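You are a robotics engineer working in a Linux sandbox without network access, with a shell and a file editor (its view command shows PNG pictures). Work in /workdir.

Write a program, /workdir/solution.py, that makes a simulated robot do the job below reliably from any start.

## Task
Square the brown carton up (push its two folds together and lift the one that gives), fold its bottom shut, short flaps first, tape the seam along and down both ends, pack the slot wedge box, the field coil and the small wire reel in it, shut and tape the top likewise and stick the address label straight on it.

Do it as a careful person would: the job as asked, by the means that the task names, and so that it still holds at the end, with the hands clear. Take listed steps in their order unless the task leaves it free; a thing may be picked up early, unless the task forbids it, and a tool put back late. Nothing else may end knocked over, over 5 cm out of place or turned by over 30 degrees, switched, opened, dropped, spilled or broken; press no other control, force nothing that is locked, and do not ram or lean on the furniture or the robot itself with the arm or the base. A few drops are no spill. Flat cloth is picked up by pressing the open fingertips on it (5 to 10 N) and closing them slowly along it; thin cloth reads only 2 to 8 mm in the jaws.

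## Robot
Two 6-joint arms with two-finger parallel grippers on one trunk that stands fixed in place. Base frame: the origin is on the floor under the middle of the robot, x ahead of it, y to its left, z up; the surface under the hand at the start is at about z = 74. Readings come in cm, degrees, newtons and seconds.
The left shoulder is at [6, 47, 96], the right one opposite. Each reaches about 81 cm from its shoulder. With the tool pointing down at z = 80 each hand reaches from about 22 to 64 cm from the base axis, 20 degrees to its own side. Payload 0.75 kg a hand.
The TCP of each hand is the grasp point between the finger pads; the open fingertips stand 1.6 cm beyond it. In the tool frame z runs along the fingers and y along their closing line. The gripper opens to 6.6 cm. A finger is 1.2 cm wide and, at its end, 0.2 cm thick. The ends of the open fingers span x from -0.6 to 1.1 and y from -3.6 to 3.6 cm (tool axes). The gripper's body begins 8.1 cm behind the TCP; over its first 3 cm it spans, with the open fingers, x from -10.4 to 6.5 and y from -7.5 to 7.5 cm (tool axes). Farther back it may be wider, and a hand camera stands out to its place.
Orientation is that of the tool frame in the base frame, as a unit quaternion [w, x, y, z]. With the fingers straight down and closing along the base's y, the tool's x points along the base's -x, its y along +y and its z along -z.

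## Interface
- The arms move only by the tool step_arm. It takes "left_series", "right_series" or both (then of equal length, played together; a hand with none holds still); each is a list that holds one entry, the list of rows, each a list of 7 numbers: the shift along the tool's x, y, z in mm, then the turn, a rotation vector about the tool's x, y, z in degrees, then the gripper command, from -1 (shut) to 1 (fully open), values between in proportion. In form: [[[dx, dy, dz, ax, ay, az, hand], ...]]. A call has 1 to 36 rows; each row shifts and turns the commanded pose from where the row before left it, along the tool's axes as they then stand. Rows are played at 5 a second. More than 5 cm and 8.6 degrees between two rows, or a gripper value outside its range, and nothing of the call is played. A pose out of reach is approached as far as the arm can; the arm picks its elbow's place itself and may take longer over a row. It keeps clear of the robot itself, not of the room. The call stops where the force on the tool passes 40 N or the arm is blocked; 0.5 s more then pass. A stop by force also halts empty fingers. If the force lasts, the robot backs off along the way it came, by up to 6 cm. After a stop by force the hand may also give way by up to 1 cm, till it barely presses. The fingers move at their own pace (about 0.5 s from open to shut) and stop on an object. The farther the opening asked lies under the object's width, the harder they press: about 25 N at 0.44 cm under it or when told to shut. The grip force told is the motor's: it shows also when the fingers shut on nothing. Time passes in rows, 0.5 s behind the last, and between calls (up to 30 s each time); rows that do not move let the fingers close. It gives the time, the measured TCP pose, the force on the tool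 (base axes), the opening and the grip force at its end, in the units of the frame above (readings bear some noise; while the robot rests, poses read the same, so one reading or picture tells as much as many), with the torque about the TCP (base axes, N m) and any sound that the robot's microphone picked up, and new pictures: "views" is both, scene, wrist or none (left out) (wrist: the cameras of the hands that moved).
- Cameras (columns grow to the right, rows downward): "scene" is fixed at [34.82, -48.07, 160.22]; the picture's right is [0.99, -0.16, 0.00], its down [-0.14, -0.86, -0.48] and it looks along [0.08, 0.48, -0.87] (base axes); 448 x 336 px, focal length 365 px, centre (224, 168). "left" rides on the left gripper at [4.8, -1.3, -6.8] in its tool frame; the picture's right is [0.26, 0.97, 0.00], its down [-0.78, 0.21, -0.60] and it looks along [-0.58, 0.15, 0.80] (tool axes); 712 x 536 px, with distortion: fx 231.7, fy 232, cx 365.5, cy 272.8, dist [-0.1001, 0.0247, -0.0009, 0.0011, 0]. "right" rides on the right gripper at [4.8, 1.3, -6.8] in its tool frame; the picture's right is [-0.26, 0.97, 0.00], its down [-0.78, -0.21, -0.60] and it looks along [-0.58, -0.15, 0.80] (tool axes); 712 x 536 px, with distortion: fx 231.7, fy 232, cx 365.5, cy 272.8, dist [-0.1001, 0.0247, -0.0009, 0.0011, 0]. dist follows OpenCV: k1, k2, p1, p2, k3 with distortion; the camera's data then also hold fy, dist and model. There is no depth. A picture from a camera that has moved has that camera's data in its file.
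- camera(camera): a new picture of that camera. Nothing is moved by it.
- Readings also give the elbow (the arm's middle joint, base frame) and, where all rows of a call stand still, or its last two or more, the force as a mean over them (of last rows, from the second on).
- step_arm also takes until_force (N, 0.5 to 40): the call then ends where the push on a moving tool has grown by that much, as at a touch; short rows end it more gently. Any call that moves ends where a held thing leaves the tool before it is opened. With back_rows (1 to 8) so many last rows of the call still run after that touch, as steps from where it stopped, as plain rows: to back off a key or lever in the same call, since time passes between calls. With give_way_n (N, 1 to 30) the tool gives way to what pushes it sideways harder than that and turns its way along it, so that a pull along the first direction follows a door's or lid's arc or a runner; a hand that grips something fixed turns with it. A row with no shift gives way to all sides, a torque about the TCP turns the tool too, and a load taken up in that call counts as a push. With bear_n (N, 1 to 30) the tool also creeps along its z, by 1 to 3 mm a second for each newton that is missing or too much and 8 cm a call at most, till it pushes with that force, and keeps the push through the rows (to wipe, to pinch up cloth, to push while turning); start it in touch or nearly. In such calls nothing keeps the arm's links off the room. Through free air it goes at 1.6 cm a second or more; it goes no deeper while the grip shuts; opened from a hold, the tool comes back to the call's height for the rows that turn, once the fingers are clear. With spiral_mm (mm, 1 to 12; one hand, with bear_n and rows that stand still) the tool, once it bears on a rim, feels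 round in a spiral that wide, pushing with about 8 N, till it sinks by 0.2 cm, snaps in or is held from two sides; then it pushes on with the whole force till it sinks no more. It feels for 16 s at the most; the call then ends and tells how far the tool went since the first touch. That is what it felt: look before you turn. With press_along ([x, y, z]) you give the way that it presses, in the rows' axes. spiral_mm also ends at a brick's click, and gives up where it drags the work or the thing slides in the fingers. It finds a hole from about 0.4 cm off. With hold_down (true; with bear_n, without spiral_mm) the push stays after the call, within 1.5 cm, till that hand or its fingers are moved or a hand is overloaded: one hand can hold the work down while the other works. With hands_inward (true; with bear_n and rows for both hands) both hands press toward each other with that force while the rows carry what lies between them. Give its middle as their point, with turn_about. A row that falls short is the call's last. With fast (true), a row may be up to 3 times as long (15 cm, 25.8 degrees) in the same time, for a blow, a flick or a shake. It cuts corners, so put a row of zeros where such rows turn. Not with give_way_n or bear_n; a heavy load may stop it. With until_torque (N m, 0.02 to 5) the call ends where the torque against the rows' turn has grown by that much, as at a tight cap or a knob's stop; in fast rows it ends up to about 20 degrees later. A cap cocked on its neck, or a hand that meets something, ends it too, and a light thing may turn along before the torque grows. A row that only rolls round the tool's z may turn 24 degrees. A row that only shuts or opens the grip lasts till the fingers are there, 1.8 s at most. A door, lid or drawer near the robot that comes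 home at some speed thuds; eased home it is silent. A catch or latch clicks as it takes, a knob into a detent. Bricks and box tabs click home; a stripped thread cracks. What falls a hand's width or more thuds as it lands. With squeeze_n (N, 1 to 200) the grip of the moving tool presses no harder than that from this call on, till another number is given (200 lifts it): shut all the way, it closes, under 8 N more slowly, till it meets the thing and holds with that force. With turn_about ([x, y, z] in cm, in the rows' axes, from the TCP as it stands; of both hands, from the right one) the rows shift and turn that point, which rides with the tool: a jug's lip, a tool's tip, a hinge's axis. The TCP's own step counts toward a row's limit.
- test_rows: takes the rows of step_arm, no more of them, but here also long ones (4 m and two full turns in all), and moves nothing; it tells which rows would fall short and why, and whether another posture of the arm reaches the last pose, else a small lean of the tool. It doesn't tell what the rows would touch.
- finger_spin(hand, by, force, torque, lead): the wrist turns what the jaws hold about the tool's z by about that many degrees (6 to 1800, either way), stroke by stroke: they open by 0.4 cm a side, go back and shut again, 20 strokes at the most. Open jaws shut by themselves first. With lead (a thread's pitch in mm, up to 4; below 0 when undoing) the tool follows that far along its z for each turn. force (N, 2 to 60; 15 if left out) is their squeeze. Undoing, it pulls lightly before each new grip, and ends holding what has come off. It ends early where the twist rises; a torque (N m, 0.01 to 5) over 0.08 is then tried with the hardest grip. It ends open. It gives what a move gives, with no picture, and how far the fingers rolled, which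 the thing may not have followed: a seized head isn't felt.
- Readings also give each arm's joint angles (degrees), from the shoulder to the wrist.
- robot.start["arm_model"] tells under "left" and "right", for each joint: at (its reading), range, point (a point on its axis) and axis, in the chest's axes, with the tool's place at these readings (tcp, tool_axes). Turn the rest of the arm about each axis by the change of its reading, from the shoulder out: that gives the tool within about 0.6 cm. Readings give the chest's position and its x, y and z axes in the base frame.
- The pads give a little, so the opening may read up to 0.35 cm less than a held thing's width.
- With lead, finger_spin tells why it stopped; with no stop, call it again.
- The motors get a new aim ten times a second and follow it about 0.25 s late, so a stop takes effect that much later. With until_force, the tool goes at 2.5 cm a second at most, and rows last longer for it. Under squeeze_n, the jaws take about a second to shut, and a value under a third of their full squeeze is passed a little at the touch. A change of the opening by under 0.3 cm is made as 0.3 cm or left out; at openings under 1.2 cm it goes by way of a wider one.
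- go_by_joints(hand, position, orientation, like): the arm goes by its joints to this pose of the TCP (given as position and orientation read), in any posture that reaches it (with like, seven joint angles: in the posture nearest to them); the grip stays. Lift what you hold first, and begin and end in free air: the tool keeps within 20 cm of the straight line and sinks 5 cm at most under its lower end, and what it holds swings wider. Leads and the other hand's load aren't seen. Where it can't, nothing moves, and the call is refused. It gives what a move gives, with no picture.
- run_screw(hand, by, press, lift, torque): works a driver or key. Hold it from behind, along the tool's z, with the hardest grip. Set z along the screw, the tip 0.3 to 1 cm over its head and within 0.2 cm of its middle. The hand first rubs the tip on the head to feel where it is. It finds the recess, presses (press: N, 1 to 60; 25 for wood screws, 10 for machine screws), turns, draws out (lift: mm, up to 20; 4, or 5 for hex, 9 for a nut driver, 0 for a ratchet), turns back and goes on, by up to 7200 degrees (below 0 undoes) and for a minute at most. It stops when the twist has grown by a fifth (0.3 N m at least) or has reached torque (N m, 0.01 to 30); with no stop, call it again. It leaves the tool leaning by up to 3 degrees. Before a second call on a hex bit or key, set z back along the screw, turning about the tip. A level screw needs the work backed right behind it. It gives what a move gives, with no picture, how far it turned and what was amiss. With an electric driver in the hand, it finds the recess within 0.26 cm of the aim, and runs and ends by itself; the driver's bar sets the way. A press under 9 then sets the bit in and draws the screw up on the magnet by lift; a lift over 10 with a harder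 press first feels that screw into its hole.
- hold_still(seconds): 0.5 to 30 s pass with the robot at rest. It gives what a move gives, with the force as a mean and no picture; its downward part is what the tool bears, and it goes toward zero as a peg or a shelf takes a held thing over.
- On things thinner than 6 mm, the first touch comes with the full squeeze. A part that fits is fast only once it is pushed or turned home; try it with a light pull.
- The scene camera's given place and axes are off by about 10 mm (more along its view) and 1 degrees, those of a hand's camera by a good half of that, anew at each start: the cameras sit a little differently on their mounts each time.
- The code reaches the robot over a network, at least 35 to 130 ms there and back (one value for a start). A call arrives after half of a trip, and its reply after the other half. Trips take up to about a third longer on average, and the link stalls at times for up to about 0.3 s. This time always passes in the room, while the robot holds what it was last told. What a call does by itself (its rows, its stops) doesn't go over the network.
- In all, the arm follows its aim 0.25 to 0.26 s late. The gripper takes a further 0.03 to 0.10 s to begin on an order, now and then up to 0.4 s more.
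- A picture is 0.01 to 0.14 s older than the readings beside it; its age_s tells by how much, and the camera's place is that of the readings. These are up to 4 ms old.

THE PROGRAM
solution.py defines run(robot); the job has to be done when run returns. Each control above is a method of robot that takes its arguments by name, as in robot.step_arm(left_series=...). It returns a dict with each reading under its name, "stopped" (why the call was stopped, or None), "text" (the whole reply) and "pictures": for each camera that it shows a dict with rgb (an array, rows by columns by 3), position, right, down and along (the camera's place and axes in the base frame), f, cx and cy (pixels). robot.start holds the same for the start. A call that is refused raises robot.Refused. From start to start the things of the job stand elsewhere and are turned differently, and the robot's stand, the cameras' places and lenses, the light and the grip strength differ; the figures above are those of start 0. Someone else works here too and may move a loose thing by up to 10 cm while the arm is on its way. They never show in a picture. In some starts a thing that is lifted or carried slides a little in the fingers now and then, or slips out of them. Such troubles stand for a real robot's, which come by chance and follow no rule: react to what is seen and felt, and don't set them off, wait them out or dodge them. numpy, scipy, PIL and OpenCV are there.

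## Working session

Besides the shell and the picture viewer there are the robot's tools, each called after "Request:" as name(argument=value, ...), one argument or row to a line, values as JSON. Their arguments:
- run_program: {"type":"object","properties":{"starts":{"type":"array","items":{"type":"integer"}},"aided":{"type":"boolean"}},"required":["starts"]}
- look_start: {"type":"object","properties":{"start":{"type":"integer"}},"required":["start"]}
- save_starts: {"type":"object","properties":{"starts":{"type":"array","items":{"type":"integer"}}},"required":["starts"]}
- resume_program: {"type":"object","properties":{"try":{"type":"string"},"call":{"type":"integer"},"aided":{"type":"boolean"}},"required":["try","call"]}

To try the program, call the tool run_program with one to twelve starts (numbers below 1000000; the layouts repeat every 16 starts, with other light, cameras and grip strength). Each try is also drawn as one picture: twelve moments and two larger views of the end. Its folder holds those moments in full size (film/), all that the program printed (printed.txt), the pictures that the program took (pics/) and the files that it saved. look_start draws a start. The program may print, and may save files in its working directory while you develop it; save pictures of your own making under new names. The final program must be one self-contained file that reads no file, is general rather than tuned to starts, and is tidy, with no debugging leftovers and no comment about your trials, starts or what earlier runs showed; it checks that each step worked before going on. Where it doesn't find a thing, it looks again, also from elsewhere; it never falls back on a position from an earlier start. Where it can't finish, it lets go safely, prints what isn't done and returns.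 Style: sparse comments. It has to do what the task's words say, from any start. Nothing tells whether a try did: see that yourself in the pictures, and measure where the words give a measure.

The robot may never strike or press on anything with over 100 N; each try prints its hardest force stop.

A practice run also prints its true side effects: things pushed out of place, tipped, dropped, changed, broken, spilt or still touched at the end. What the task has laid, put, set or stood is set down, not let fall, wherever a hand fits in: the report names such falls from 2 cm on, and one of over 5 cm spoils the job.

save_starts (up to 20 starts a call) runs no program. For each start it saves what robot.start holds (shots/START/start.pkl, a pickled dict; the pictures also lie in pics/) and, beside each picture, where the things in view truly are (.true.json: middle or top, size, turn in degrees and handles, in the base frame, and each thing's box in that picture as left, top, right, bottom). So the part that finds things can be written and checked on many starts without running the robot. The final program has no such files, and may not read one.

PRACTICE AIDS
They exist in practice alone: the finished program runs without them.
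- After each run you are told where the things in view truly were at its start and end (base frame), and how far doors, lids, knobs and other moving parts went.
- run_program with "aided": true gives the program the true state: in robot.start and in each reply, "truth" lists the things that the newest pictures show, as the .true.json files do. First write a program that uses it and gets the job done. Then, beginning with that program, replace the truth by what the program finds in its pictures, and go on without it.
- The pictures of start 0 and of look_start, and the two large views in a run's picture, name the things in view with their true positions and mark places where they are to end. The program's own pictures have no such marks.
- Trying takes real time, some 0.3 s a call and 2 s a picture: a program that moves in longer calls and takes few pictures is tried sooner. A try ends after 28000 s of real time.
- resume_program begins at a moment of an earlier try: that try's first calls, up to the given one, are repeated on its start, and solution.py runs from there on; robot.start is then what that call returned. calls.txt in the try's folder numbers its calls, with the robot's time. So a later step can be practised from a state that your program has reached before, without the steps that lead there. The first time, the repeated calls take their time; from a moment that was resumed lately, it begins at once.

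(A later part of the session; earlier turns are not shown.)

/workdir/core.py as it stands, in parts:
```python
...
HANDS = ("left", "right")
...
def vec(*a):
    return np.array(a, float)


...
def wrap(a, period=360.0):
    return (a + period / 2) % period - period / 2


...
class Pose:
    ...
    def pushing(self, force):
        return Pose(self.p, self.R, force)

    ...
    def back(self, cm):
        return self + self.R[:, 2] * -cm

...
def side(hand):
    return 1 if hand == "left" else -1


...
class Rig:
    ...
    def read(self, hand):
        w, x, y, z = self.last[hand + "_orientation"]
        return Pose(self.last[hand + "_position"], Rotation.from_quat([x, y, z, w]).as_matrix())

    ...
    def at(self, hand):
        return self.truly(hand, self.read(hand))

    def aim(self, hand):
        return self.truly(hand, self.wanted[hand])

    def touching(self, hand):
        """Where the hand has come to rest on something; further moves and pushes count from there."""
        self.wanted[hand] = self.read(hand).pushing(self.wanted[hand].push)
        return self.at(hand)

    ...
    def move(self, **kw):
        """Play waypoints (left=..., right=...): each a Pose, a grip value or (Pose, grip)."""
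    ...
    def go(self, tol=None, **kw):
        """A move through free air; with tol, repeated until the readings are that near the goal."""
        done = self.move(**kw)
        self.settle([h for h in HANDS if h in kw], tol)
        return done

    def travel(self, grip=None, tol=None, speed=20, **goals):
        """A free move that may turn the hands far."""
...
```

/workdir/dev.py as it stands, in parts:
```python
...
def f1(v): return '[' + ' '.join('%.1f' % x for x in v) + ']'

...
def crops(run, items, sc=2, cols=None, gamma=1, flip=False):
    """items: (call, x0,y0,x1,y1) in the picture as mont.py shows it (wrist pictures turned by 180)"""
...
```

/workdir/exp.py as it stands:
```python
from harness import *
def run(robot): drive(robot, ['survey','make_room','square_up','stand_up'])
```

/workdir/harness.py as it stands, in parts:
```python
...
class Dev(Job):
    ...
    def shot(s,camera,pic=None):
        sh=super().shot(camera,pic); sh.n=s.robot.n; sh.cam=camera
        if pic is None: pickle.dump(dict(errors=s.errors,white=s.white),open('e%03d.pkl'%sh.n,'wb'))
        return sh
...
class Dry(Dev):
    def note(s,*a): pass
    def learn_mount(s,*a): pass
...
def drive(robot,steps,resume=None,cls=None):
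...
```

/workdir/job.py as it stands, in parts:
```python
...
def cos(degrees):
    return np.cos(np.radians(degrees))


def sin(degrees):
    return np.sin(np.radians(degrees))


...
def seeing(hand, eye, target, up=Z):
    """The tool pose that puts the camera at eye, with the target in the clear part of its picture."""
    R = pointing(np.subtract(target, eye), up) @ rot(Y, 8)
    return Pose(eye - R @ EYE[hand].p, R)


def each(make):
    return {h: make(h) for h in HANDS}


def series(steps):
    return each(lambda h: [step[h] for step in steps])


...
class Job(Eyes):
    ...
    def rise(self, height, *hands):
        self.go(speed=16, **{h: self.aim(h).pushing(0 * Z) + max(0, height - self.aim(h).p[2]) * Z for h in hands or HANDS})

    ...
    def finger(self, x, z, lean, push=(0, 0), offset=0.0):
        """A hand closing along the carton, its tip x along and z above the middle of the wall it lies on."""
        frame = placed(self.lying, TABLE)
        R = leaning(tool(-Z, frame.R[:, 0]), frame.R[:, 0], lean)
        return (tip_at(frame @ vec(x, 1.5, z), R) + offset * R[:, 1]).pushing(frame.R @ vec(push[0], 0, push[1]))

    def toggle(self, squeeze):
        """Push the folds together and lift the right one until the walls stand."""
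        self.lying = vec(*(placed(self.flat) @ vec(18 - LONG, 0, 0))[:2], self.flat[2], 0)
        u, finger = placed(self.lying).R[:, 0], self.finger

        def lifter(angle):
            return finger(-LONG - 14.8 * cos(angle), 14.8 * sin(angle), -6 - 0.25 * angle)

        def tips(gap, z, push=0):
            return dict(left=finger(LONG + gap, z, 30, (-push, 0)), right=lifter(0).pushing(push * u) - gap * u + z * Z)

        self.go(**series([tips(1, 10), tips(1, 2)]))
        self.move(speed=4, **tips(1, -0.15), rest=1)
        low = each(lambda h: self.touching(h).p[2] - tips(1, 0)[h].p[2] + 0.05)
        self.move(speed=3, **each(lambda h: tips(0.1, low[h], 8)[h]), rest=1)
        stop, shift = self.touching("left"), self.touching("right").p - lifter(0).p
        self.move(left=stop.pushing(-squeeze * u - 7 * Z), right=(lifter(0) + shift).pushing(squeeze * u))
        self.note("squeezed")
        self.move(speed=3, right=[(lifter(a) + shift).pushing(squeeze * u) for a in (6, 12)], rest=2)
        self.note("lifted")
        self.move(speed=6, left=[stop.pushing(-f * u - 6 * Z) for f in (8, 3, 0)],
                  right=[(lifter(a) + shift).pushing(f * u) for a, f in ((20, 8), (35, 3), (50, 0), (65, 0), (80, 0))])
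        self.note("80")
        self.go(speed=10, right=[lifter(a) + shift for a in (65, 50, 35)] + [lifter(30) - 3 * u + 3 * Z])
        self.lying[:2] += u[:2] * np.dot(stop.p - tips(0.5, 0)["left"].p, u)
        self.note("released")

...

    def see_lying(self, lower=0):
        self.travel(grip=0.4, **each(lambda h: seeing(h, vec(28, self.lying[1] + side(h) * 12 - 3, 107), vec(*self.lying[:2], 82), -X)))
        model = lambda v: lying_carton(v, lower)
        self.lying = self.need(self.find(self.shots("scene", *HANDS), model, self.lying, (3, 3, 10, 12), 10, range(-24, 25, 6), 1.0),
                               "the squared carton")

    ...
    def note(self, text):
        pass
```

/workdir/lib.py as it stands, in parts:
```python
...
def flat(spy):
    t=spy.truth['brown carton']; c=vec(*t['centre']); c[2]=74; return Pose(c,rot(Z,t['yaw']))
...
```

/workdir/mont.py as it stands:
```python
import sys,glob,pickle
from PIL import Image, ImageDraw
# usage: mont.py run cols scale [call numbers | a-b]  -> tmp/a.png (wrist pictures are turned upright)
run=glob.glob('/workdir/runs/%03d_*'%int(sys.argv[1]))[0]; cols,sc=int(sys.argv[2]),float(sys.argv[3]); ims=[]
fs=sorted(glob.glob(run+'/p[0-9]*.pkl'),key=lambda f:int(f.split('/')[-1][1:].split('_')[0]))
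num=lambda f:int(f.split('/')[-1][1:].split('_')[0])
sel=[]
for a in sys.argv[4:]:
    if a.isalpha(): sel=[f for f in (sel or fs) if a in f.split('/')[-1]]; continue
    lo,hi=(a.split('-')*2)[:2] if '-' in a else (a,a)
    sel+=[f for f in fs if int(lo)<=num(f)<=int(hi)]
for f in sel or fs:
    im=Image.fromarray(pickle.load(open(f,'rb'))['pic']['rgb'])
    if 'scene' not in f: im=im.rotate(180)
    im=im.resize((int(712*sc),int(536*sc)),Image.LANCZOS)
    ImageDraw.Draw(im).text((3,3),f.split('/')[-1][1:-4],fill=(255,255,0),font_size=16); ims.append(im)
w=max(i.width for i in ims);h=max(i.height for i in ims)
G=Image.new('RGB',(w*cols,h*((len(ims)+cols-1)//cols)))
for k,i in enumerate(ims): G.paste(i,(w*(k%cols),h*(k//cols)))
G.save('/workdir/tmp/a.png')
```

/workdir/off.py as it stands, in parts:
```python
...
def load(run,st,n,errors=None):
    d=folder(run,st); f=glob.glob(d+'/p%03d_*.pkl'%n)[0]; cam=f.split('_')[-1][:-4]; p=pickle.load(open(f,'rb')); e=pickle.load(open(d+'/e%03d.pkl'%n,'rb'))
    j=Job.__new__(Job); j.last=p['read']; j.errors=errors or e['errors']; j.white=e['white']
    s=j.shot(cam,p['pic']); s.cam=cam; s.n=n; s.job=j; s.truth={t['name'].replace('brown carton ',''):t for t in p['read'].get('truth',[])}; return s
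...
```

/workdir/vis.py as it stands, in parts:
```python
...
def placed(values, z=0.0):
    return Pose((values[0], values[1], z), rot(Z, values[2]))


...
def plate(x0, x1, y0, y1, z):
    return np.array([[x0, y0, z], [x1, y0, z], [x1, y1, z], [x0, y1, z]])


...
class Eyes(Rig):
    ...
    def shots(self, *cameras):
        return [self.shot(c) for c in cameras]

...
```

```bash
cd /workdir && python3 - <<EOF
from job import *
import json
for i in range(16):
    T={}
    for c in ('scene','left','right'):
        for t in json.load(open(f'shots/{i}/pics/000_{c}.true.json'))['things']: T[t['name']]=t
    if i==0: print([(k,v.get('size')) for k,v in T.items() if 'carton' not in k])
    b=[v for k,v in T.items() if 'board' in k][0]; f=[v for k,v in T.items() if 'feeder' in k][0]
    B=placed([*b['centre'][:2],wrap(b['yaw'],90)])@plate(-9,9,-9,9,0); F=placed([*f['centre'][:2],wrap(f['yaw'],90)])@plate(-6,6,-6,6,0)
    k=F[:,1].argmax(); j=B[:,1].argmin()
    print(i,'board corner',np.round(B[j,:2],1),'feeder corner',np.round(F[k,:2],1),'yaw',round(wrap(f['yaw'],90)),'gap %.1f'%(B[j,1]-F[k,1]-36.3))
EOF
```

```text
[('slot wedge box', [8.5, 4.2, 3.0]), ('field coil', [5.2, 4.2, 3.2]), ('small wire reel', [5.2, 5.2, 3.8]), ('address label', [6.0, 10.0, 0.0]), ('packing board', [19.0, 18.0, 0.6]), ('label feeder', [12.0, 11.8, 7.5])]
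0 board corner [54.  20.2] feeder corner [ 42.3 -25.7] yaw 10 gap 9.7
1 board corner [39.7 23.4] feeder corner [ 35.2 -24.8] yaw -11 gap 11.9
2 board corner [54.  22.1] feeder corner [ 40.7 -25.5] yaw 34 gap 11.3
3 board corner [56.7 22.1] feeder corner [ 32.1 -25.9] yaw -10 gap 11.8
4 board corner [39.1 20.9] feeder corner [ 31.7 -24.5] yaw -10 gap 9.1
5 board corner [54.5 19.8] feeder corner [ 35.1 -25.4] yaw -12 gap 8.9Traceback (most recent call last):
  File "<stdin>", line 8, in <module>
IndexError: list index out of range
```

```bash
cd /workdir && python3 - <<'EOF'
s=open('job.py').read()
a=s.index('    def toggle(self, squeeze):'); b=s.index('    def see_lying(self')
new='''    def astride(self, angle, along=0.0, clear=0.0):
        """The open right hand on the upper right fold, one finger on either wall, pushing toward the fold below it."""
        lean = np.interp(angle, (5, 55), (15, 33))
        span = 6.6 / cos(lean) if angle < 90 - lean else 6.6 * (cos(lean) + sin(lean) * cos(angle) / sin(angle))
        x, z = span - 10.5 - 15 * cos(angle) - 0.3 * sin(angle), 0.6 + 15 * sin(angle) + clear
        return self.finger(x, z, -lean, (along * max(cos(angle), -0.2), -along * sin(angle)), -3.3)

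    def open_up(self, squeeze):
        """Push the folds together and lift the right one; then bend the walls so far over that they spring back square."""
        self.lying = vec(*(placed(self.flat) @ vec(7.5, 0, 0))[:2], self.flat[2], 0)
        u = placed(self.lying).R[:, 0]
        home = dict(left=self.finger(10.5, 0, 30), right=self.astride(2, clear=0.6))
        apart = lambda gap, height: each(lambda h: home[h] + side(h) * gap * u + height * Z)
        self.go(**each(lambda h: [(apart(0.9, 10)[h], -side(h)), apart(0.9, 2)[h]]))
        self.move(speed=4, **apart(0.9, -0.2), rest=1)
        low = each(lambda h: self.touching(h).p[2] - home[h].p[2] + 0.05)
        self.move(speed=3, **each(lambda h: apart(0, low[h])[h].pushing(-side(h) * 10 * u)), rest=1)
        stop, shift = self.touching("left"), self.touching("right").p - home["right"].p
        self.note("touched")

        def both(angle, force, slide=0.0):
            clear = np.interp(angle, (20, 55), (0.6, 0.1))
            return dict(left=stop.pushing(-force * u - 3 * Z) - slide * u,
                        right=self.astride(angle, clear=clear).pushing(force * u) + shift - slide * u)

        self.move(speed=3, **series([both(2, squeeze), both(7, squeeze), both(14, squeeze)]))
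        self.note("lifted")
        self.move(speed=6, **series([both(25, squeeze / 2), both(40, 4)]))
        self.note("40")
        if sum(side(h) * (self.at(h).p - self.aim(h).p) @ u for h in HANDS) > 1.1:
            self.move(speed=7, **series([both(25, 4), both(4, 4), both(2, 0)]))
            self.go(**series([apart(1, 1), apart(1, 12)]))
            return False
        self.move(speed=7, **series([both(55, 2, 2), both(72, 2, 4.5)]))
        self.note("72")
        self.lying[:2] += u[:2] * ((self.at("left").p - home["left"].p) @ u)
        shift[:2] = 0
        self.move(speed=5, right=self.astride(74, 10) + shift)
        stop = self.aim("left").pushing(0 * Z)
        self.note("pressed")
        self.go(left=[stop + 0.5 * u + 0.5 * Z, stop.back(7) + u, self.finger(20, 21, 20)])
        self.note("alone")
        self.move(speed=6, right=[self.astride(a, f) + shift for a, f in ((85, 10), (97, 10), (110, 8))])
        self.note("110")
        self.move(speed=6, right=[self.astride(a, f) + shift for a, f in ((122, 8), (134, 8))], rest=5)
        self.note("134")
        self.go(speed=7, right=[self.astride(a, clear=(134 - a) / 30) + shift for a in (126, 114, 100, 88)]
                + [self.astride(84, clear=8)])
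        self.note("free")
        return True

    def square_up(self):
        self.open_up(20)

'''
open('job.py','w').write(s[:a]+new+s[b:])
EOF
python3 dry.py 8; python3 dry.py 0; python3 dry.py 13
```

```text
dry ok: calls 36 rows 160
dry ok: calls 36 rows 160
dry ok: calls 36 rows 160DRY call 1 left room/pos/q 49.27050438009505 [41.7 31.1 98.5] [23.   7.1 95.6  2.  76.7 22.5] jump 2 q2 -13
DRY call 1 left room/pos/q 47.9131057101864 [42.  25.3 98. ] [30.2 12.9 88.6  2.  78.1 29.5] jump 3 q2 -13
DRY call 1 left room/pos/q 33.055136817419054 [ 34.7  23.7 107.7] [37.8  1.6 84.8  2.2 92.9 37.5] jump 3 q2 -13
```

Request:
run_program(
  starts=[0,13,5],
  aided=true,
)

```text
start 0: the program ran to its end; ended at 43 s after 35 calls; force stops 1, the hardest at 40 N; side effects: none; picture: runs/073_start0/film.png
truly, at the start (base frame, cm): brown carton middle [41.8, 6.2, 74.2], turned -72.0 degrees; slot wedge box middle [42.2, 31.7, 76.1], turned -101.0 degrees; brown carton inside top [37.5, 4.9, 81.8], turned -72.0 degrees; field coil middle [51.9, 34.7, 76.2], turned -101.0 degrees; small wire reel middle [50.1, 25.1, 76.5], turned -101.0 degrees; address label middle [34.2, -33.2, 81.5], turned -80.0 degrees; brown carton back bottom flap middle [38.0, -10.8, 75.1], turned to 0.0 degrees (shut 90.0, open 0.0); packing board middle [46.9, 30.8, 74.3], turned -101.0 degrees; brown carton back wall middle [46.4, -8.0, 75.1], turned to 178.0 degrees (shut 90.0, open 0.0); brown carton front bottom flap middle [33.3, 3.5, 74.2], turned to 0.0 degrees (shut 90.0, open 0.0); brown carton left top flap middle [48.9, 11.8, 74.8], turned to 0.0 degrees (shut 90.0, open 0.0); brown carton left bottom flap middle [32.8, 6.5, 74.8], turned to 0.0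 degrees (shut 90.0, open 0.0); brown carton left wall middle [40.8, 9.1, 74.8], turned to 2.0 degrees (shut 90.0, open 0.0); brown carton front top flap middle [50.2, 9.0, 74.2], turned to 0.0 degrees (shut 90.0, open 0.0); brown carton back top flap middle [54.9, -5.2, 75.1], turned to 0.0 degrees (shut 90.0, open 0.0); label feeder middle [37.4, -32.7, 77.7], turned -80.0 degrees
truly, at the end (base frame, cm): brown carton middle [43.0, 3.6, 74.2], turned -90.0 degrees; slot wedge box middle [42.2, 31.7, 76.1], turned -101.0 degrees; brown carton inside top [38.6, 3.6, 81.8], turned -90.0 degrees; field coil middle [51.9, 34.7, 76.2], turned -101.0 degrees; small wire reel middle [50.1, 25.1, 76.5], turned -101.0 degrees; address label middle [34.2, -33.2, 81.5], turned -80.0 degrees; brown carton back bottom flap middle [34.2, -11.4, 75.1], turned to 0.4 degrees (shut 90.0, open 0.0); brown carton back wall middle [43.1, -11.3, 75.1], turned to 178.0 degrees (shut 90.0, open 0.0); brown carton left bottom flap middle [34.5, 6.6, 74.9], turned to -0.6 degrees (shut 90.0, open 0.0); brown carton left wall middle [43.0, 6.7, 74.8], turned to 2.0 degrees (shut 90.0, open 0.0); brown carton front bottom flap middle [34.1, 3.6, 74.2], turned to 0.7 degrees (shut 90.0, open 0.0); brown carton back top flap middle [52.0, -11.3, 75.1], turned to 0.4 degrees (shut 90.0, open 0.0); brown carton left top flap middle [51.5, 6.7, 74.8], turned to 0.2 degrees (shut 90.0, open 0.0); packing board middle [46.9, 30.8, 74.3], turned -101.0 degrees; brown carton front top flap middle [51.9, 3.7, 74.2], turned to -0.1 degrees (shut 90.0, open 0.0); label feeder middle [37.4, -32.7, 77.7], turned -80.0 degrees
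truly, parts that move: brown carton back bottom flap turns from 90 (shut) to 0 (open) degrees: 0 at the start, 0 to 0.4 on the way, 0.4 at the end; brown carton back wall turns from 90 (shut) to 0 (open) degrees: 178 at the start, 178 to 178 on the way, 178 at the end; brown carton front bottom flap turns from 90 (shut) to 0 (open) degrees: 0 at the start, 0 to 1.3 on the way, 0.7 at the end; brown carton left top flap turns from 90 (shut) to 0 (open) degrees: 0 at the start, 0 to 0.2 on the way, 0.2 at the end; brown carton left bottom flap turns from 90 (shut) to 0 (open) degrees: 0 at the start, -1 to 0 on the way, -0.6 at the end; brown carton left wall turns from 90 (shut) to 0 (open) degrees: 2 at the start, 2 to 2 on the way, 2 at the end; brown carton front top flap turns from 90 (shut) to 0 (open) degrees: 0 at the start, -0.1 to 0 on the way, -0.1 at the end; brown carton back top flap turns from 90 (shut) to 0 (open) degrees: 0 at the start, 0 to 0.4 on the way, 0.4 at the end

start 13: the program ran to its end; ended at 48 s after 45 calls; force stops 1, the hardest at 40 N; side effects: none; picture: runs/073_start13/film.png
truly, at the start (base frame, cm): brown carton middle [44.2, 6.5, 74.2], turned -95.0 degrees; slot wedge box middle [41.1, 31.1, 76.1], turned -72.0 degrees; brown carton inside top [39.8, 6.8, 81.8], turned -95.0 degrees; field coil middle [48.1, 38.5, 76.2], turned -72.0 degrees; small wire reel middle [51.2, 29.2, 76.5], turned -72.0 degrees; address label middle [34.0, -30.5, 81.5], turned -77.0 degrees; brown carton back bottom flap middle [34.2, -7.8, 75.1], turned to 0.0 degrees (shut 90.0, open 0.0); brown carton front bottom flap middle [35.4, 7.2, 74.2], turned to 0.0 degrees (shut 90.0, open 0.0); brown carton left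 bottom flap middle [36.0, 10.2, 74.8], turned to 0.0 degrees (shut 90.0, open 0.0); brown carton back wall middle [43.0, -8.5, 75.1], turned to 178.0 degrees (shut 90.0, open 0.0); brown carton left wall middle [44.4, 9.5, 74.8], turned to 2.0 degrees (shut 90.0, open 0.0); packing board middle [45.7, 32.6, 74.3], turned -72.0 degrees; brown carton back top flap middle [51.9, -9.2, 75.1], turned to 0.0 degrees (shut 90.0, open 0.0); label feeder middle [37.2, -29.7, 77.7], turned -77.0 degrees; brown carton front top flap middle [53.1, 5.8, 74.2], turned to 0.0 degrees (shut 90.0, open 0.0); brown carton left top flap middle [52.9, 8.8, 74.8], turned to 0.0 degrees (shut 90.0, open 0.0)
truly, at the end (base frame, cm): brown carton middle [42.2, 3.2, 74.2], turned -80.0 degrees; slot wedge box middle [41.1, 31.1, 76.1], turned -72.0 degrees; brown carton inside top [37.8, 2.5, 81.8], turned -80.0 degrees; field coil middle [48.1, 38.5, 76.2], turned -72.0 degrees; small wire reel middle [51.2, 29.2, 76.5], turned -72.0 degrees; address label middle [34.0, -30.6, 81.5], turned -78.0 degrees; brown carton back bottom flap middle [35.9, -13.0, 75.1], turned to 0.0 degrees (shut 90.0, open 0.0); brown carton left bottom flap middle [33.3, 4.8, 74.8], turned to 0.0 degrees (shut 90.0, open 0.0); brown carton back wall middle [44.6, -11.5, 75.1], turned to 178.0 degrees (shut 90.0, open 0.0); brown carton left wall middle [41.7, 6.2, 74.8], turned to 2.0 degrees (shut 90.0, open 0.0); brown carton front bottom flap middle [33.4, 1.8, 74.2], turned to 0.1 degrees (shut 90.0, open 0.0); label feeder middle [37.2, -29.8, 77.7], turned -78.0 degrees; brown carton left top flap middle [50.0, 7.6, 74.8], turned to 0.0 degrees (shut 90.0, open 0.0); brown carton back top flap middle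 [53.4, -10.1, 75.1], turned to 0.0 degrees (shut 90.0, open 0.0); brown carton front top flap middle [50.9, 4.7, 74.2], turned to 0.0 degrees (shut 90.0, open 0.0); packing board middle [45.7, 32.6, 74.3], turned -72.0 degrees
truly, parts that move: brown carton back bottom flap turns from 90 (shut) to 0 (open) degrees: 0 at the start, 0 to 0 on the way, 0 at the end; brown carton front bottom flap turns from 90 (shut) to 0 (open) degrees: 0 at the start, 0 to 0.1 on the way, 0.1 at the end; brown carton left bottom flap turns from 90 (shut) to 0 (open) degrees: 0 at the start, 0 to 0 on the way, 0 at the end; brown carton back wall turns from 90 (shut) to 0 (open) degrees: 178 at the start, 178 to 178 on the way, 178 at the end; brown carton left wall turns from 90 (shut) to 0 (open) degrees: 2 at the start, 2 to 2 on the way, 2 at the end; brown carton back top flap turns from 90 (shut) to 0 (open) degrees: 0 at the start, 0 to 0 on the way, 0 at the end; brown carton front top flap turns from 90 (shut) to 0 (open) degrees: 0 at the start, 0 to 0 on the way, 0 at the end; brown carton left top flap turns from 90 (shut) to 0 (open) degrees: 0 at the start, 0 to 0 on the way, 0 at the end

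start 5: the program ran to its end; ended at 40 s after 35 calls; force stops 1, the hardest at 40 N; side effects: none; picture: runs/073_start5/film.png
truly, at the start (base frame, cm): brown carton middle [41.8, 6.2, 74.2], turned -79.0 degrees; slot wedge box middle [42.3, 30.9, 76.1], turned -99.0 degrees; brown carton inside top [37.5, 5.4, 81.8], turned -79.0 degrees; field coil middle [52.0, 34.2, 76.2], turned -99.0 degrees; small wire reel middle [50.4, 24.5, 76.5], turned -99.0 degrees; address label middle [36.5, -31.8, 81.5], turned -102.0 degrees; packing board middle [47.0, 30.1, 74.3], turned -99.0 degrees; brown carton left wall middle [41.3, 9.2, 74.8], turned to 2.0 degrees (shut 90.0, open 0.0); brown carton back bottom flap middle [36.0, -10.2, 75.1], turned to 0.0 degrees (shut 90.0, open 0.0); brown carton left top flap middle [49.6, 10.8, 74.8], turned to 0.0 degrees (shut 90.0, open 0.0); brown carton left bottom flap middle [32.9, 7.5, 74.8], turned to 0.0 degrees (shut 90.0, open 0.0); brown carton front bottom flap middle [33.1, 4.5, 74.2], turned to 0.0 degrees (shut 90.0, open 0.0); brown carton front top flap middle [50.6, 7.9, 74.2], turned to 0.0 degrees (shut 90.0, open 0.0); brown carton back wall middle [44.7, -8.5, 75.1], turned to 178.0 degrees (shut 90.0, open 0.0); brown carton back top flap middle [53.4, -6.8, 75.1], turned to 0.0 degrees (shut 90.0, open 0.0); label feeder middle [39.7, -32.5, 77.7], turned -102.0 degrees
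truly, at the end (base frame, cm): brown carton middle [43.3, 4.8, 74.2], turned -89.0 degrees; slot wedge box middle [42.3, 30.9, 76.1], turned -99.0 degrees; brown carton inside top [38.8, 4.8, 81.8], turned -89.0 degrees; field coil middle [52.0, 34.2, 76.2], turned -99.0 degrees; small wire reel middle [50.4, 24.5, 76.5], turned -99.0 degrees; address label middle [36.5, -31.8, 81.5], turned -102.0 degrees; brown carton back bottom flap middle [34.7, -10.3, 75.1], turned to 0.3 degrees (shut 90.0, open 0.0); brown carton left bottom flap middle [34.8, 7.7, 74.8], turned to 0.1 degrees (shut 90.0, open 0.0); brown carton back wall middle [43.6, -10.1, 75.1], turned to 178.0 degrees (shut 90.0, open 0.0); brown carton left wall middle [43.2, 7.9, 74.8], turned to 2.0 degrees (shut 90.0, open 0.0); brown carton front bottom flap middle [34.4, 4.7, 74.2], turned to 0.1 degrees (shut 90.0, open 0.0); brown carton back top flap middle [52.5, -10.0, 75.1], turned to 0.3 degrees (shut 90.0, open 0.0); brown carton left top flap middle [51.7, 8.0, 74.8], turned to 0.1 degrees (shut 90.0, open 0.0); brown carton front top flap middle [52.2, 5.0, 74.2], turned to -0.0 degrees (shut 90.0, open 0.0); packing board middle [47.0, 30.1, 74.3], turned -99.0 degrees; label feeder middle [39.7, -32.5, 77.7], turned -102.0 degrees
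truly, parts that move: brown carton left wall turns from 90 (shut) to 0 (open) degrees: 2 at the start, 2 to 2 on the way, 2 at the end; brown carton back bottom flap turns from 90 (shut) to 0 (open) degrees: 0 at the start, 0 to 0.3 on the way, 0.3 at the end; brown carton left top flap turns from 90 (shut) to 0 (open) degrees: 0 at the start, 0 to 0.1 on the way, 0.1 at the end; brown carton left bottom flap turns from 90 (shut) to 0 (open) degrees: 0 at the start, 0 to 0.1 on the way, 0.1 at the end; brown carton front bottom flap turns from 90 (shut) to 0 (open) degrees: 0 at the start, 0 to 0.3 on the way, 0.1 at the end; brown carton front top flap turns from 90 (shut) to 0 (open) degrees: 0 at the start, 0 to 0.1 on the way, -0 at the end; brown carton back wall turns from 90 (shut) to 0 (open) degrees: 178 at the start, 178 to 178 on the way, 178 at the end; brown carton back top flap turns from 90 (shut) to 0 (open) degrees: 0 at the start, 0 to 0.3 on the way, 0.3 at the end
```

```bash
cd /workdir; for d in runs/073_start*; do echo "== $d"; sed -n '/>> square_up/,$p' $d/log.txt | cut -c1-170; done
```

```text
== runs/073_start0
>> square_up
#21 mv t=25.5 | L[41.6 18.2 77.0] F[-1 0 4] w0.0 | R[41.6 -17.3 78.2] F[2 2 5] w6.6
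#22 mv t=27.2 | L[41.5 17.9 75.0] F[-10 7 11] w0.0 | R[41.7 -17.2 76.3] F[-11 -9 11] w6.6
#23 mv t=28.4 | L[41.7 17.4 75.2] F[-7 16 4] w0.0 | R[41.5 -16.2 76.4] F[-12 -19 5] w6.6
   ~ touched #24 baw=178 | carton [43.0 6.2 74.2] yaw -90 tilt 0 lag [0.0 0.0 0.0] [0.0 0.0 0.0]
#25 mv t=30.9 | L[41.7 17.4 75.1] F[1 21 4] w0.0 | R[41.6 -16.1 78.9] F[10 -13 -8] w6.6
   ~ lifted #26 baw=178 | carton [43.1 6.3 74.9] yaw -90 tilt 4 lag [-0.0 -0.0 0.0] [-0.1 0.4 0.4]
#27 mv t=33.1 | L[42.1 18.2 75.0] F[-7 15 12] w0.0 | R[42.7 -14.0 84.2] F[-2 -18 1] w6.6
   ~ 40 #28 baw=178 | carton [43.6 7.4 77.0] yaw -89 tilt 15 lag [-0.4 -0.8 0.1] [-1.4 1.7 0.0]
#29 mv t=35.3 | L[41.3 17.2 75.0] F[-2 1 1] w0.0 | R[42.4 -13.4 82.5] F[6 2 1] w6.6 stopped in row 8 (right hand): the force on the tool passed its limit at 40 N (the rea
#30 mv t=37.5 | L[41.6 18.1 87.0] F[1 -1 -6] w0.0 | R[41.3 -17.6 87.8] F[-0 -1 -8] w6.6
   cpu 0.1 == checkpoint square_up call 30
>> stand_up
#31 mv t=39.0 | L[41.6 18.0 99.6] F[2 -1 -7] w0.0 | R[41.4 -17.6 99.7] F[-0 -1 -7] w6.6
#32 mv t=42.2 | L[35.3 14.3 102.2] F[8 -10 2] w4.6 | R[34.5 -7.1 101.9] F[7 11 3] w4.6
   FIT box [33, 34, 35] [42.9 2.3 89.4 2.5] grade 0.36 [[44, 247], [231, 347], [40, 270]] surprise 23
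FAILED stand_up the squared carton was not found 
== runs/073_start13
>> square_up
#21 mv t=22.9 | L[42.3 20.1 77.9] F[-1 1 4] w0.0 | R[42.9 -15.3 78.8] F[3 2 4] w6.6
#22 mv t=24.6 | L[42.4 19.7 75.6] F[1 -1 -0] w0.0 | R[43.2 -15.3 78.3] F[-1 0 5] w6.6 stopped in row 5 (right hand): the force on the tool passed its limit at 40 N (the r
#23 mv t=26.0 | L[40.9 17.2 75.9] F[-5 3 -1] w0.0 | R[41.5 -11.7 79.3] F[-10 -8 3] w6.6
   ~ touched #24 baw=178 | carton [42.7 5.9 74.2] yaw -86 tilt 0 lag [0.0 0.0 0.0] [0.0 0.0 0.0]
#25 mv t=28.5 | L[38.4 14.2 76.0] F[-2 3 0] w0.0 | R[38.3 -7.2 83.4] F[10 10 -5] w6.6
   ~ lifted #26 baw=178 | carton [41.6 3.4 74.2] yaw -79 tilt 0 lag [2.5 3.0 -0.2] [3.1 -4.1 -1.1]
#27 mv t=30.5 | L[40.2 16.5 75.8] F[6 -2 -1] w0.0 | R[40.6 -7.0 87.8] F[1 1 -7] w6.6
   ~ 40 #28 baw=178 | carton [41.8 3.4 74.2] yaw -80 tilt 0 lag [0.7 0.8 0.0] [0.9 -1.0 -0.3]
#29 mv t=32.0 | L[41.5 14.4 76.0] F[-12 17 11] w0.0 | R[41.1 -6.1 91.9] F[0 0 -7] w6.6
   ~ 72 #30 baw=178 | carton [42.6 3.2 74.2] yaw -81 tilt 0 lag [-0.6 -1.7 -0.1] [0.4 -0.4 -0.2]
#31 mv t=33.2 | R[41.9 -8.5 90.7] F[11 8 -4] w6.6
   ~ pressed #32 baw=178 | carton [42.7 3.2 74.2] yaw -81 tilt 0 lag [-0.6 -1.7 -0.1] [0.8 -0.1 0.9]
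#33 mv t=36.1 | L[41.9 23.3 97.3] F[1 -2 -7] w0.0
   ~ alone #34 baw=178 | carton [42.2 3.2 74.2] yaw -80 tilt 0 lag [0.0 0.0 0.0] [0.8 -0.1 0.9]
#35 mv t=38.3 | R[42.5 -2.1 90.6] F[-10 -10 1] w6.6
   ~ 110 #36 baw=178 | carton [42.2 3.2 74.2] yaw -80 tilt 0 lag [-0.0 -0.0 -0.1] [-0.0 0.6 0.8]
#37 mv t=40.8 | R[42.5 1.2 87.7] F[-11 -10 2] w6.6
   ~ 134 #38 baw=178 | carton [42.2 3.2 74.2] yaw -80 tilt 0 lag [-0.1 -0.0 -0.2] [-0.1 0.4 0.5]
#39 mv t=43.8 | R[42.5 -6.4 97.9] F[0 2 -6] w6.6
   ~ free #40 baw=178 | carton [42.2 3.2 74.2] yaw -80 tilt 0 lag [-0.1 0.0 -0.3] [0.0 0.0 0.0]
   cpu 0.2 == checkpoint square_up call 40
>> stand_up
#41 mv t=44.7 | L[41.7 23.5 100.4] F[1 -0 -6] w0.0 | R[42.4 -6.5 100.7] F[1 2 -7] w6.6
#42 mv t=47.7 | L[35.1 11.5 102.6] F[8 -10 2] w4.6 | R[34.8 -9.9 103.1] F[9 10 2] w4.6
   FIT box [43, 44, 45] [42.3 1.5 98.1 2.5] grade 0.36 [[45, 229], [229, 355], [34, 274]] surprise 27
FAILED stand_up the squared carton was not found 
== runs/073_start5
>> square_up
#21 mv t=23.7 | L[42.3 18.3 78.2] F[2 -2 4] w0.0 | R[41.8 -17.2 78.1] F[1 2 5] w6.6
#22 mv t=25.2 | L[42.3 18.4 75.9] F[-14 9 16] w0.0 | R[41.8 -17.2 76.2] F[-3 -4 16] w6.6
#23 mv t=26.3 | L[42.5 18.1 76.1] F[3 -1 -0] w0.0 | R[41.9 -16.6 76.2] F[7 2 3] w6.6 stopped in row 3 (left hand): the force on the tool passed its limit at 40 N (the rea
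   ~ touched #24 baw=178 | carton [43.0 6.1 74.2] yaw -90 tilt 0 lag [0.0 0.0 0.0] [0.0 0.0 0.0]
#25 mv t=29.2 | L[42.3 17.9 76.1] F[5 18 5] w0.0 | R[41.7 -16.3 79.0] F[10 -13 -8] w6.6
   ~ lifted #26 baw=178 | carton [42.9 6.3 75.0] yaw -90 tilt 4 lag [0.1 0.2 -0.1] [0.2 0.1 0.1]
#27 mv t=31.0 | L[42.6 18.6 76.1] F[1 6 6] w0.0 | R[42.2 -13.4 84.3] F[2 -4 -6] w6.6
   ~ 40 #28 baw=178 | carton [43.4 7.3 77.1] yaw -89 tilt 16 lag [-0.2 -0.5 -0.0] [-0.3 0.7 -0.2]
#29 mv t=33.3 | L[42.2 18.1 76.0] F[0 -0 6] w0.0 | R[42.6 -14.7 79.6] F[-12 -14 29] w6.7
#30 mv t=35.1 | L[42.0 18.6 87.7] F[-1 -0 -8] w0.0 | R[41.6 -17.1 88.0] F[1 2 -7] w6.6
   cpu 0.1 == checkpoint square_up call 30
>> stand_up
#31 mv t=36.7 | L[41.4 18.6 100.8] F[-0 0 -7] w0.0 | R[41.7 -16.9 99.6] F[2 0 -6] w6.6
#32 mv t=39.7 | L[34.8 14.6 102.5] F[8 -9 3] w4.7 | R[34.7 -7.3 101.8] F[9 10 1] w4.7
   FIT box [33, 34, 35] [43.7 1.1 91.1 -18.0] grade 0.33 [[98, 313], [17, 212], [142, 255]] surprise 17
FAILED stand_up the squared carton was not found 
```

```bash
cd /workdir && ls runs/00[3-9]*/p*_{left,right}.pkl runs/01[0-9]*/p*_{left,right}.pkl 2>/dev/null | tr '\n' ' '; python3 - <<EOF
from dev import *
crops(15,[(22,150,100,560,400),(23,150,100,560,400)],sc=1.6,flip=True,gamma=.7)
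EOF
```

```text
runs/004_start10/p005_left.pkl runs/004_start10/p006_right.pkl runs/004_start10/p024_left.pkl runs/004_start10/p025_right.pkl runs/006_start10/p011_right.pkl runs/006_start10/p022_left.pkl runs/006_start10/p023_right.pkl runs/007_start10/p026_left.pkl runs/007_start10/p027_right.pkl runs/008_start10/p005_left.pkl runs/008_start10/p007_left.pkl runs/008_start10/p009_left.pkl runs/008_start10/p013_left.pkl runs/008_start10/p019_right.pkl runs/008_start10/p023_right.pkl runs/008_start10/p027_right.pkl runs/009_start8/p021_left.pkl runs/009_start8/p022_right.pkl runs/010_start1/p004_left.pkl runs/010_start1/p005_right.pkl runs/010_start1/p009_left.pkl runs/010_start1/p010_right.pkl runs/010_start1/p015_left.pkl runs/010_start1/p016_right.pkl runs/010_start1/p020_left.pkl runs/010_start1/p021_right.pkl runs/010_start1/p026_left.pkl runs/010_start1/p027_right.pkl runs/010_start1/p032_left.pkl runs/010_start1/p033_right.pkl runs/010_start1/p037_left.pkl runs/010_start1/p038_right.pkl runs/010_start1/p043_left.pkl runs/010_start1/p044_right.pkl runs/010_start1/p048_left.pkl runs/010_start1/p049_right.pkl runs/010_start1/p054_left.pkl runs/010_start1/p055_right.pkl runs/010_start1/p060_left.pkl runs/010_start1/p061_right.pkl runs/010_start1/p065_left.pkl runs/010_start1/p066_right.pkl runs/010_start1/p071_left.pkl runs/010_start1/p072_right.pkl runs/010_start1/p076_left.pkl runs/010_start1/p077_right.pkl runs/010_start1/p082_left.pkl runs/010_start1/p083_right.pkl runs/010_start1/p088_left.pkl runs/010_start1/p089_right.pkl runs/010_start1/p093_left.pkl runs/010_start1/p094_right.pkl runs/010_start1/p099_left.pkl runs/010_start1/p100_right.pkl runs/010_start1/p104_left.pkl runs/010_start1/p105_right.pkl runs/010_start3/p004_left.pkl runs/010_start3/p005_right.pkl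 runs/010_start3/p009_left.pkl runs/010_start3/p010_right.pkl runs/010_start3/p015_left.pkl runs/010_start3/p016_right.pkl runs/010_start3/p020_left.pkl runs/010_start3/p021_right.pkl runs/010_start3/p026_left.pkl runs/010_start3/p027_right.pkl runs/010_start3/p032_left.pkl runs/010_start3/p033_right.pkl runs/010_start3/p037_left.pkl runs/010_start3/p038_right.pkl runs/010_start3/p043_left.pkl runs/010_start3/p044_right.pkl runs/010_start3/p048_left.pkl runs/010_start3/p049_right.pkl runs/010_start3/p054_left.pkl runs/010_start3/p055_right.pkl runs/010_start3/p060_left.pkl runs/010_start3/p061_right.pkl runs/010_start3/p065_left.pkl runs/010_start3/p066_right.pkl runs/010_start3/p071_left.pkl runs/010_start3/p072_right.pkl runs/010_start3/p076_left.pkl runs/010_start3/p077_right.pkl runs/010_start3/p082_left.pkl runs/010_start3/p083_right.pkl runs/010_start3/p088_left.pkl runs/010_start3/p089_right.pkl runs/010_start3/p093_left.pkl runs/010_start3/p094_right.pkl runs/010_start3/p099_left.pkl runs/010_start3/p100_right.pkl runs/010_start3/p104_left.pkl runs/010_start3/p105_right.pkl runs/010_start3/p110_left.pkl runs/010_start3/p111_right.pkl runs/010_start3/p116_left.pkl runs/010_start3/p117_right.pkl runs/010_start3/p121_left.pkl runs/010_start3/p122_right.pkl runs/010_start3/p127_left.pkl runs/010_start3/p128_right.pkl runs/010_start3/p132_left.pkl runs/010_start3/p133_right.pkl runs/010_start8/p004_left.pkl runs/010_start8/p005_right.pkl runs/010_start8/p009_left.pkl runs/010_start8/p010_right.pkl runs/010_start8/p015_left.pkl runs/010_start8/p016_right.pkl runs/010_start8/p020_left.pkl runs/010_start8/p021_right.pkl runs/010_start8/p026_left.pkl runs/010_start8/p027_right.pkl runs/010_start8/p032_left.pkl runs/010_start8/p033_right.pkl runs/010_start8/p037_left.pkl runs/010_start8/p038_right.pkl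 runs/010_start8/p043_left.pkl runs/010_start8/p044_right.pkl runs/010_start8/p048_left.pkl runs/010_start8/p049_right.pkl runs/010_start8/p054_left.pkl runs/010_start8/p055_right.pkl runs/010_start8/p060_left.pkl runs/010_start8/p061_right.pkl runs/010_start8/p065_left.pkl runs/010_start8/p066_right.pkl runs/010_start8/p071_left.pkl runs/010_start8/p072_right.pkl runs/010_start8/p076_left.pkl runs/010_start8/p077_right.pkl runs/010_start8/p082_left.pkl runs/010_start8/p083_right.pkl runs/010_start8/p088_left.pkl runs/010_start8/p089_right.pkl runs/010_start8/p093_left.pkl runs/010_start8/p094_right.pkl runs/010_start8/p099_left.pkl runs/010_start8/p100_right.pkl runs/010_start8/p104_left.pkl runs/010_start8/p105_right.pkl runs/010_start8/p110_left.pkl runs/010_start8/p111_right.pkl runs/010_start8/p116_left.pkl runs/010_start8/p117_right.pkl runs/010_start8/p121_left.pkl runs/010_start8/p122_right.pkl runs/011_start8/p026_left.pkl runs/011_start8/p027_right.pkl runs/012_start8/p031_left.pkl runs/012_start8/p032_right.pkl runs/014_start8/p059_left.pkl runs/014_start8/p060_right.pkl runs/015_start8/p022_left.pkl runs/015_start8/p023_right.pkl runs/016_start8/p030_left.pkl runs/016_start8/p031_right.pkl runs/017_start8/p024_left.pkl runs/017_start8/p025_right.pkl runs/018_start8/p002_right.pkl runs/018_start8/p005_right.pkl runs/018_start8/p007_right.pkl runs/018_start8/p009_right.pkl runs/018_start8/p012_right.pkl runs/018_start8/p014_right.pkl runs/019_start8/p062_left.pkl runs/019_start8/p063_right.pkl 
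```

View /workdir/tmp/a.png

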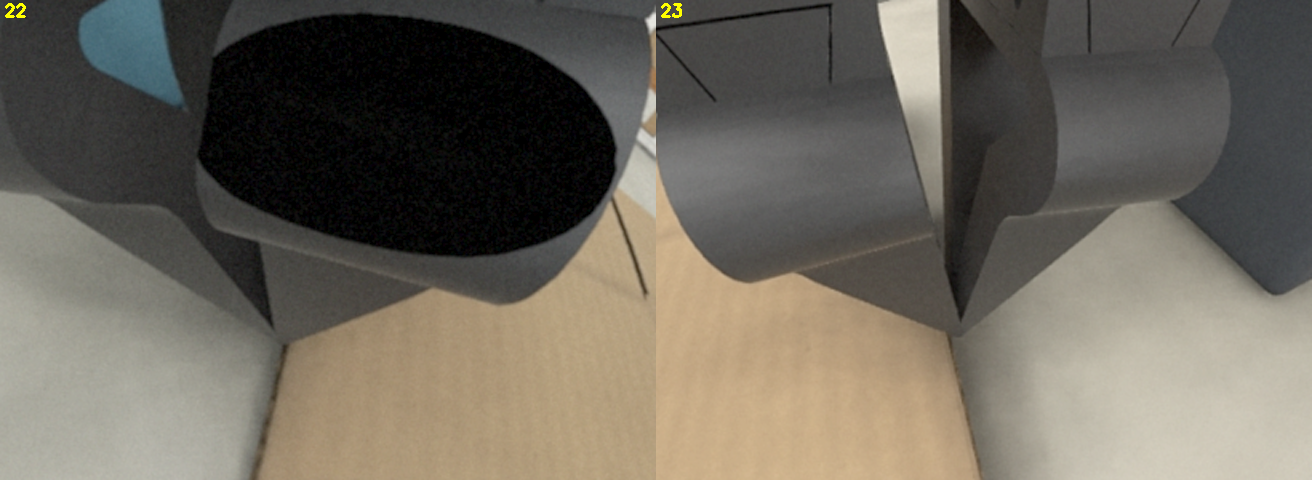

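```bash
cd /workdir && cat > exp.py <<'EOF'
from harness import *
class E(Dev):
    def side_look(s):
        F=placed(s.flat,TABLE)
        s.rise(92)
        g=each(lambda h: seeing(h,F@vec(side(h)*15,21,15),F@vec(side(h)*17,11,0),Z))
        s.travel(grip=1,**g); s.shots(*HANDS)
    def scan(s):
        s.robot.quiet=True
        s.lying = vec(*(placed(s.flat) @ vec(7.5, 0, 0))[:2], s.flat[2], 0)
        u = placed(s.lying).R[:, 0]
        first=True
        for ll,hl,lr,hr in ((30,.1,-6,.2),(30,.3,-6,.2),(30,.5,-6,.2),(45,.1,-6,.2),(12,.2,-6,.2),(30,.25,6,.2),(30,.25,-26,.9)):
            home=dict(left=s.finger(10.7,0.1,ll),right=s.finger(-25.6,0.05,lr))
            apart = lambda gap, height: each(lambda h: home[h] + side(h) * gap * u + height * Z)
            if lr<-20: 
                s.go(**apart(.9,4)); s.go(**{h:apart(.9,low0[h]+dict(left=hl,right=hr)[h])[h] for h in HANDS},tol=.1); low=low0
            else:
                if first: s.travel(grip=-1,**apart(.9,10)); first=False
                s.go(**apart(.9,2))
                s.move(speed=4, **apart(0.9, -0.2), rest=1)
                low0=low = each(lambda h: s.touching(h).p[2] - home[h].p[2])
                s.move(speed=2,**{h:apart(.9,low[h]+dict(left=hl,right=hr)[h])[h] for h in HANDS})
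            s.move(speed=3, **each(lambda h: apart(0, low[h]+dict(left=hl,right=hr)[h])[h].pushing(-side(h) * 8 * u)), rest=1)
            P=each(s.touching); print('cfg',ll,hl,lr,hr,'heights',*['%.2f'%(P[h].p[2]-home[h].p[2]-low[h]) for h in HANDS],'gap',*['%.2f'%((P[h].p-home[h].p)@u) for h in HANDS])
            for S in (9,15,22):
                s.move(speed=3,left=P['left'].pushing(-S*u),right=P['right'].pushing(S*u)+1.6*Z,rest=2)
                s.shot('scene'); T=s.robot.fresh
                print('    S',S,'theta',180-T.get('back wall',{}).get('now',np.nan) if 'back wall' in T else T.get('left wall',{}).get('now'),'hl %.2f'%(s.at('left').p[2]-home['left'].p[2]-low['left']),'F',*[f1(s.last[h+'_wrist_force']) for h in HANDS],flush=True)
                if 180-T.get('back wall',{}).get('now',180)>4: break
            s.move(speed=3,**{h:[P[h].pushing(0*Z)+(1.6 if h=='right' else 0)*Z] for h in HANDS})
            s.go(speed=5,**{h:[P[h].pushing(0*Z)+side(h)*1.0*u+(1.6 if h=='right' else .5)*Z,apart(1.2,3)[h]] for h in HANDS})
def run(robot): drive(robot, ['side_look','scan'],('073_start0','make_room'),E)
EOF
sed -i "s/    def note(s,\*a): pass/    def note(s,*a): pass/" harness.py; python3 dry.py 0
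```

```text
dry ok: calls 108 rows 299resume at call 20
```

```bash
cd /workdir && python3 - <<'EOF'
s=open('exp.py').read()
s=s.replace("(30,.25,-26,.9))","(30,.25,-3.01,.0),(30,.25,-5.01,0.))")
s=s.replace("            apart =","            op=lr%1>0\n            if op: home['right']=s.finger(-25.6,1.25-6.6*sin(-lr),lr,offset=3.3); s.go(right=1.0,rest=2)\n            apart =")
open('exp.py','w').write(s)
EOF
python3 dry.py 0
```

```text
dry ok: calls 123 rows 337resume at call 20
```

Request:
resume_program(
  try="073_start0",
  call=20,
  aided=true,
)

```text
start 0: the program ran to its end; ended at 142 s after 103 calls; force stops 1, the hardest at 44 N; side effects: none; picture: runs/074_start0/film.png
truly, at the start (base frame, cm): brown carton middle [41.8, 6.2, 74.2], turned -72.0 degrees; slot wedge box middle [42.2, 31.7, 76.1], turned -101.0 degrees; brown carton inside top [37.5, 4.9, 81.8], turned -72.0 degrees; field coil middle [51.9, 34.7, 76.2], turned -101.0 degrees; small wire reel middle [50.1, 25.1, 76.5], turned -101.0 degrees; address label middle [34.2, -33.2, 81.5], turned -80.0 degrees; brown carton back bottom flap middle [38.0, -10.8, 75.1], turned to 0.0 degrees (shut 90.0, open 0.0); packing board middle [46.9, 30.8, 74.3], turned -101.0 degrees; brown carton back wall middle [46.4, -8.0, 75.1], turned to 178.0 degrees (shut 90.0, open 0.0); brown carton front bottom flap middle [33.3, 3.5, 74.2], turned to 0.0 degrees (shut 90.0, open 0.0); brown carton left top flap middle [48.9, 11.8, 74.8], turned to 0.0 degrees (shut 90.0, open 0.0); brown carton left bottom flap middle [32.8, 6.5, 74.8], turned to 0.0 degrees (shut 90.0, open 0.0); brown carton left wall middle [40.8, 9.1, 74.8], turned to 2.0 degrees (shut 90.0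, open 0.0); brown carton front top flap middle [50.2, 9.0, 74.2], turned to 0.0 degrees (shut 90.0, open 0.0); brown carton back top flap middle [54.9, -5.2, 75.1], turned to 0.0 degrees (shut 90.0, open 0.0); label feeder middle [37.4, -32.7, 77.7], turned -80.0 degrees
truly, at the end (base frame, cm): brown carton middle [44.3, 9.4, 74.2], turned -94.0 degrees; brown carton inside top [39.9, 9.8, 81.8], turned -94.0 degrees; field coil middle [52.0, 34.7, 76.2], turned -101.0 degrees; small wire reel middle [50.1, 25.1, 76.5], turned -101.0 degrees; address label middle [34.2, -33.2, 81.5], turned -80.0 degrees; brown carton left wall middle [44.6, 12.5, 74.8], turned to 2.0 degrees (shut 90.0, open 0.0); brown carton left bottom flap middle [36.1, 13.1, 74.8], turned to 0.0 degrees (shut 90.0, open 0.0); brown carton right wall middle [43.1, -8.5, 74.4], turned to 2.0 degrees (shut 90.0, open 0.0); brown carton front bottom flap middle [35.5, 10.1, 74.2], turned to 0.2 degrees (shut 90.0, open 0.0); brown carton back wall middle [43.3, -5.5, 75.1], turned to 178.0 degrees (shut 90.0, open 0.0); brown carton right bottom flap middle [34.6, -7.9, 74.4], turned to 0.0 degrees (shut 90.0, open 0.0); brown carton left top flap middle [53.0, 11.9, 74.9], turned to -0.4 degrees (shut 90.0, open 0.0); packing board middle [46.9, 30.8, 74.3], turned -101.0 degrees; brown carton right top flap middle [51.5, -9.1, 74.5], turned to 0.6 degrees (shut 90.0, open 0.0); label feeder middle [37.4, -32.7, 77.7], turned -80.0 degrees; brown carton back bottom flap middle [34.4, -4.9, 75.1], turned to 0.2 degrees (shut 90.0, open 0.0)
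truly, parts that move: brown carton back bottom flap turns from 90 (shut) to 0 (open) degrees: 0 at the start, 0 to 0.2 on the way, 0.2 at the end; brown carton back wall turns from 90 (shut) to 0 (open) degrees: 178 at the start, 178 to 178 on the way, 178 at the end; brown carton front bottom flap turns from 90 (shut) to 0 (open) degrees: 0 at the start, 0 to 0.3 on the way, 0.2 at the end; brown carton left top flap turns from 90 (shut) to 0 (open) degrees: 0 at the start, -0.5 to 0 on the way, -0.4 at the end; brown carton left bottom flap turns from 90 (shut) to 0 (open) degrees: 0 at the start, 0 to 0.1 on the way, 0 at the end; brown carton left wall turns from 90 (shut) to 0 (open) degrees: 2 at the start, 2 to 2 on the way, 2 at the end; brown carton front top flap turns from 90 (shut) to 0 (open) degrees: 0 at the start, 0 to 1 on the way, 0.7 at the end; brown carton back top flap turns from 90 (shut) to 0 (open) degrees: 0 at the start, -0.6 to 0 on the way, -0.3 at the end
```

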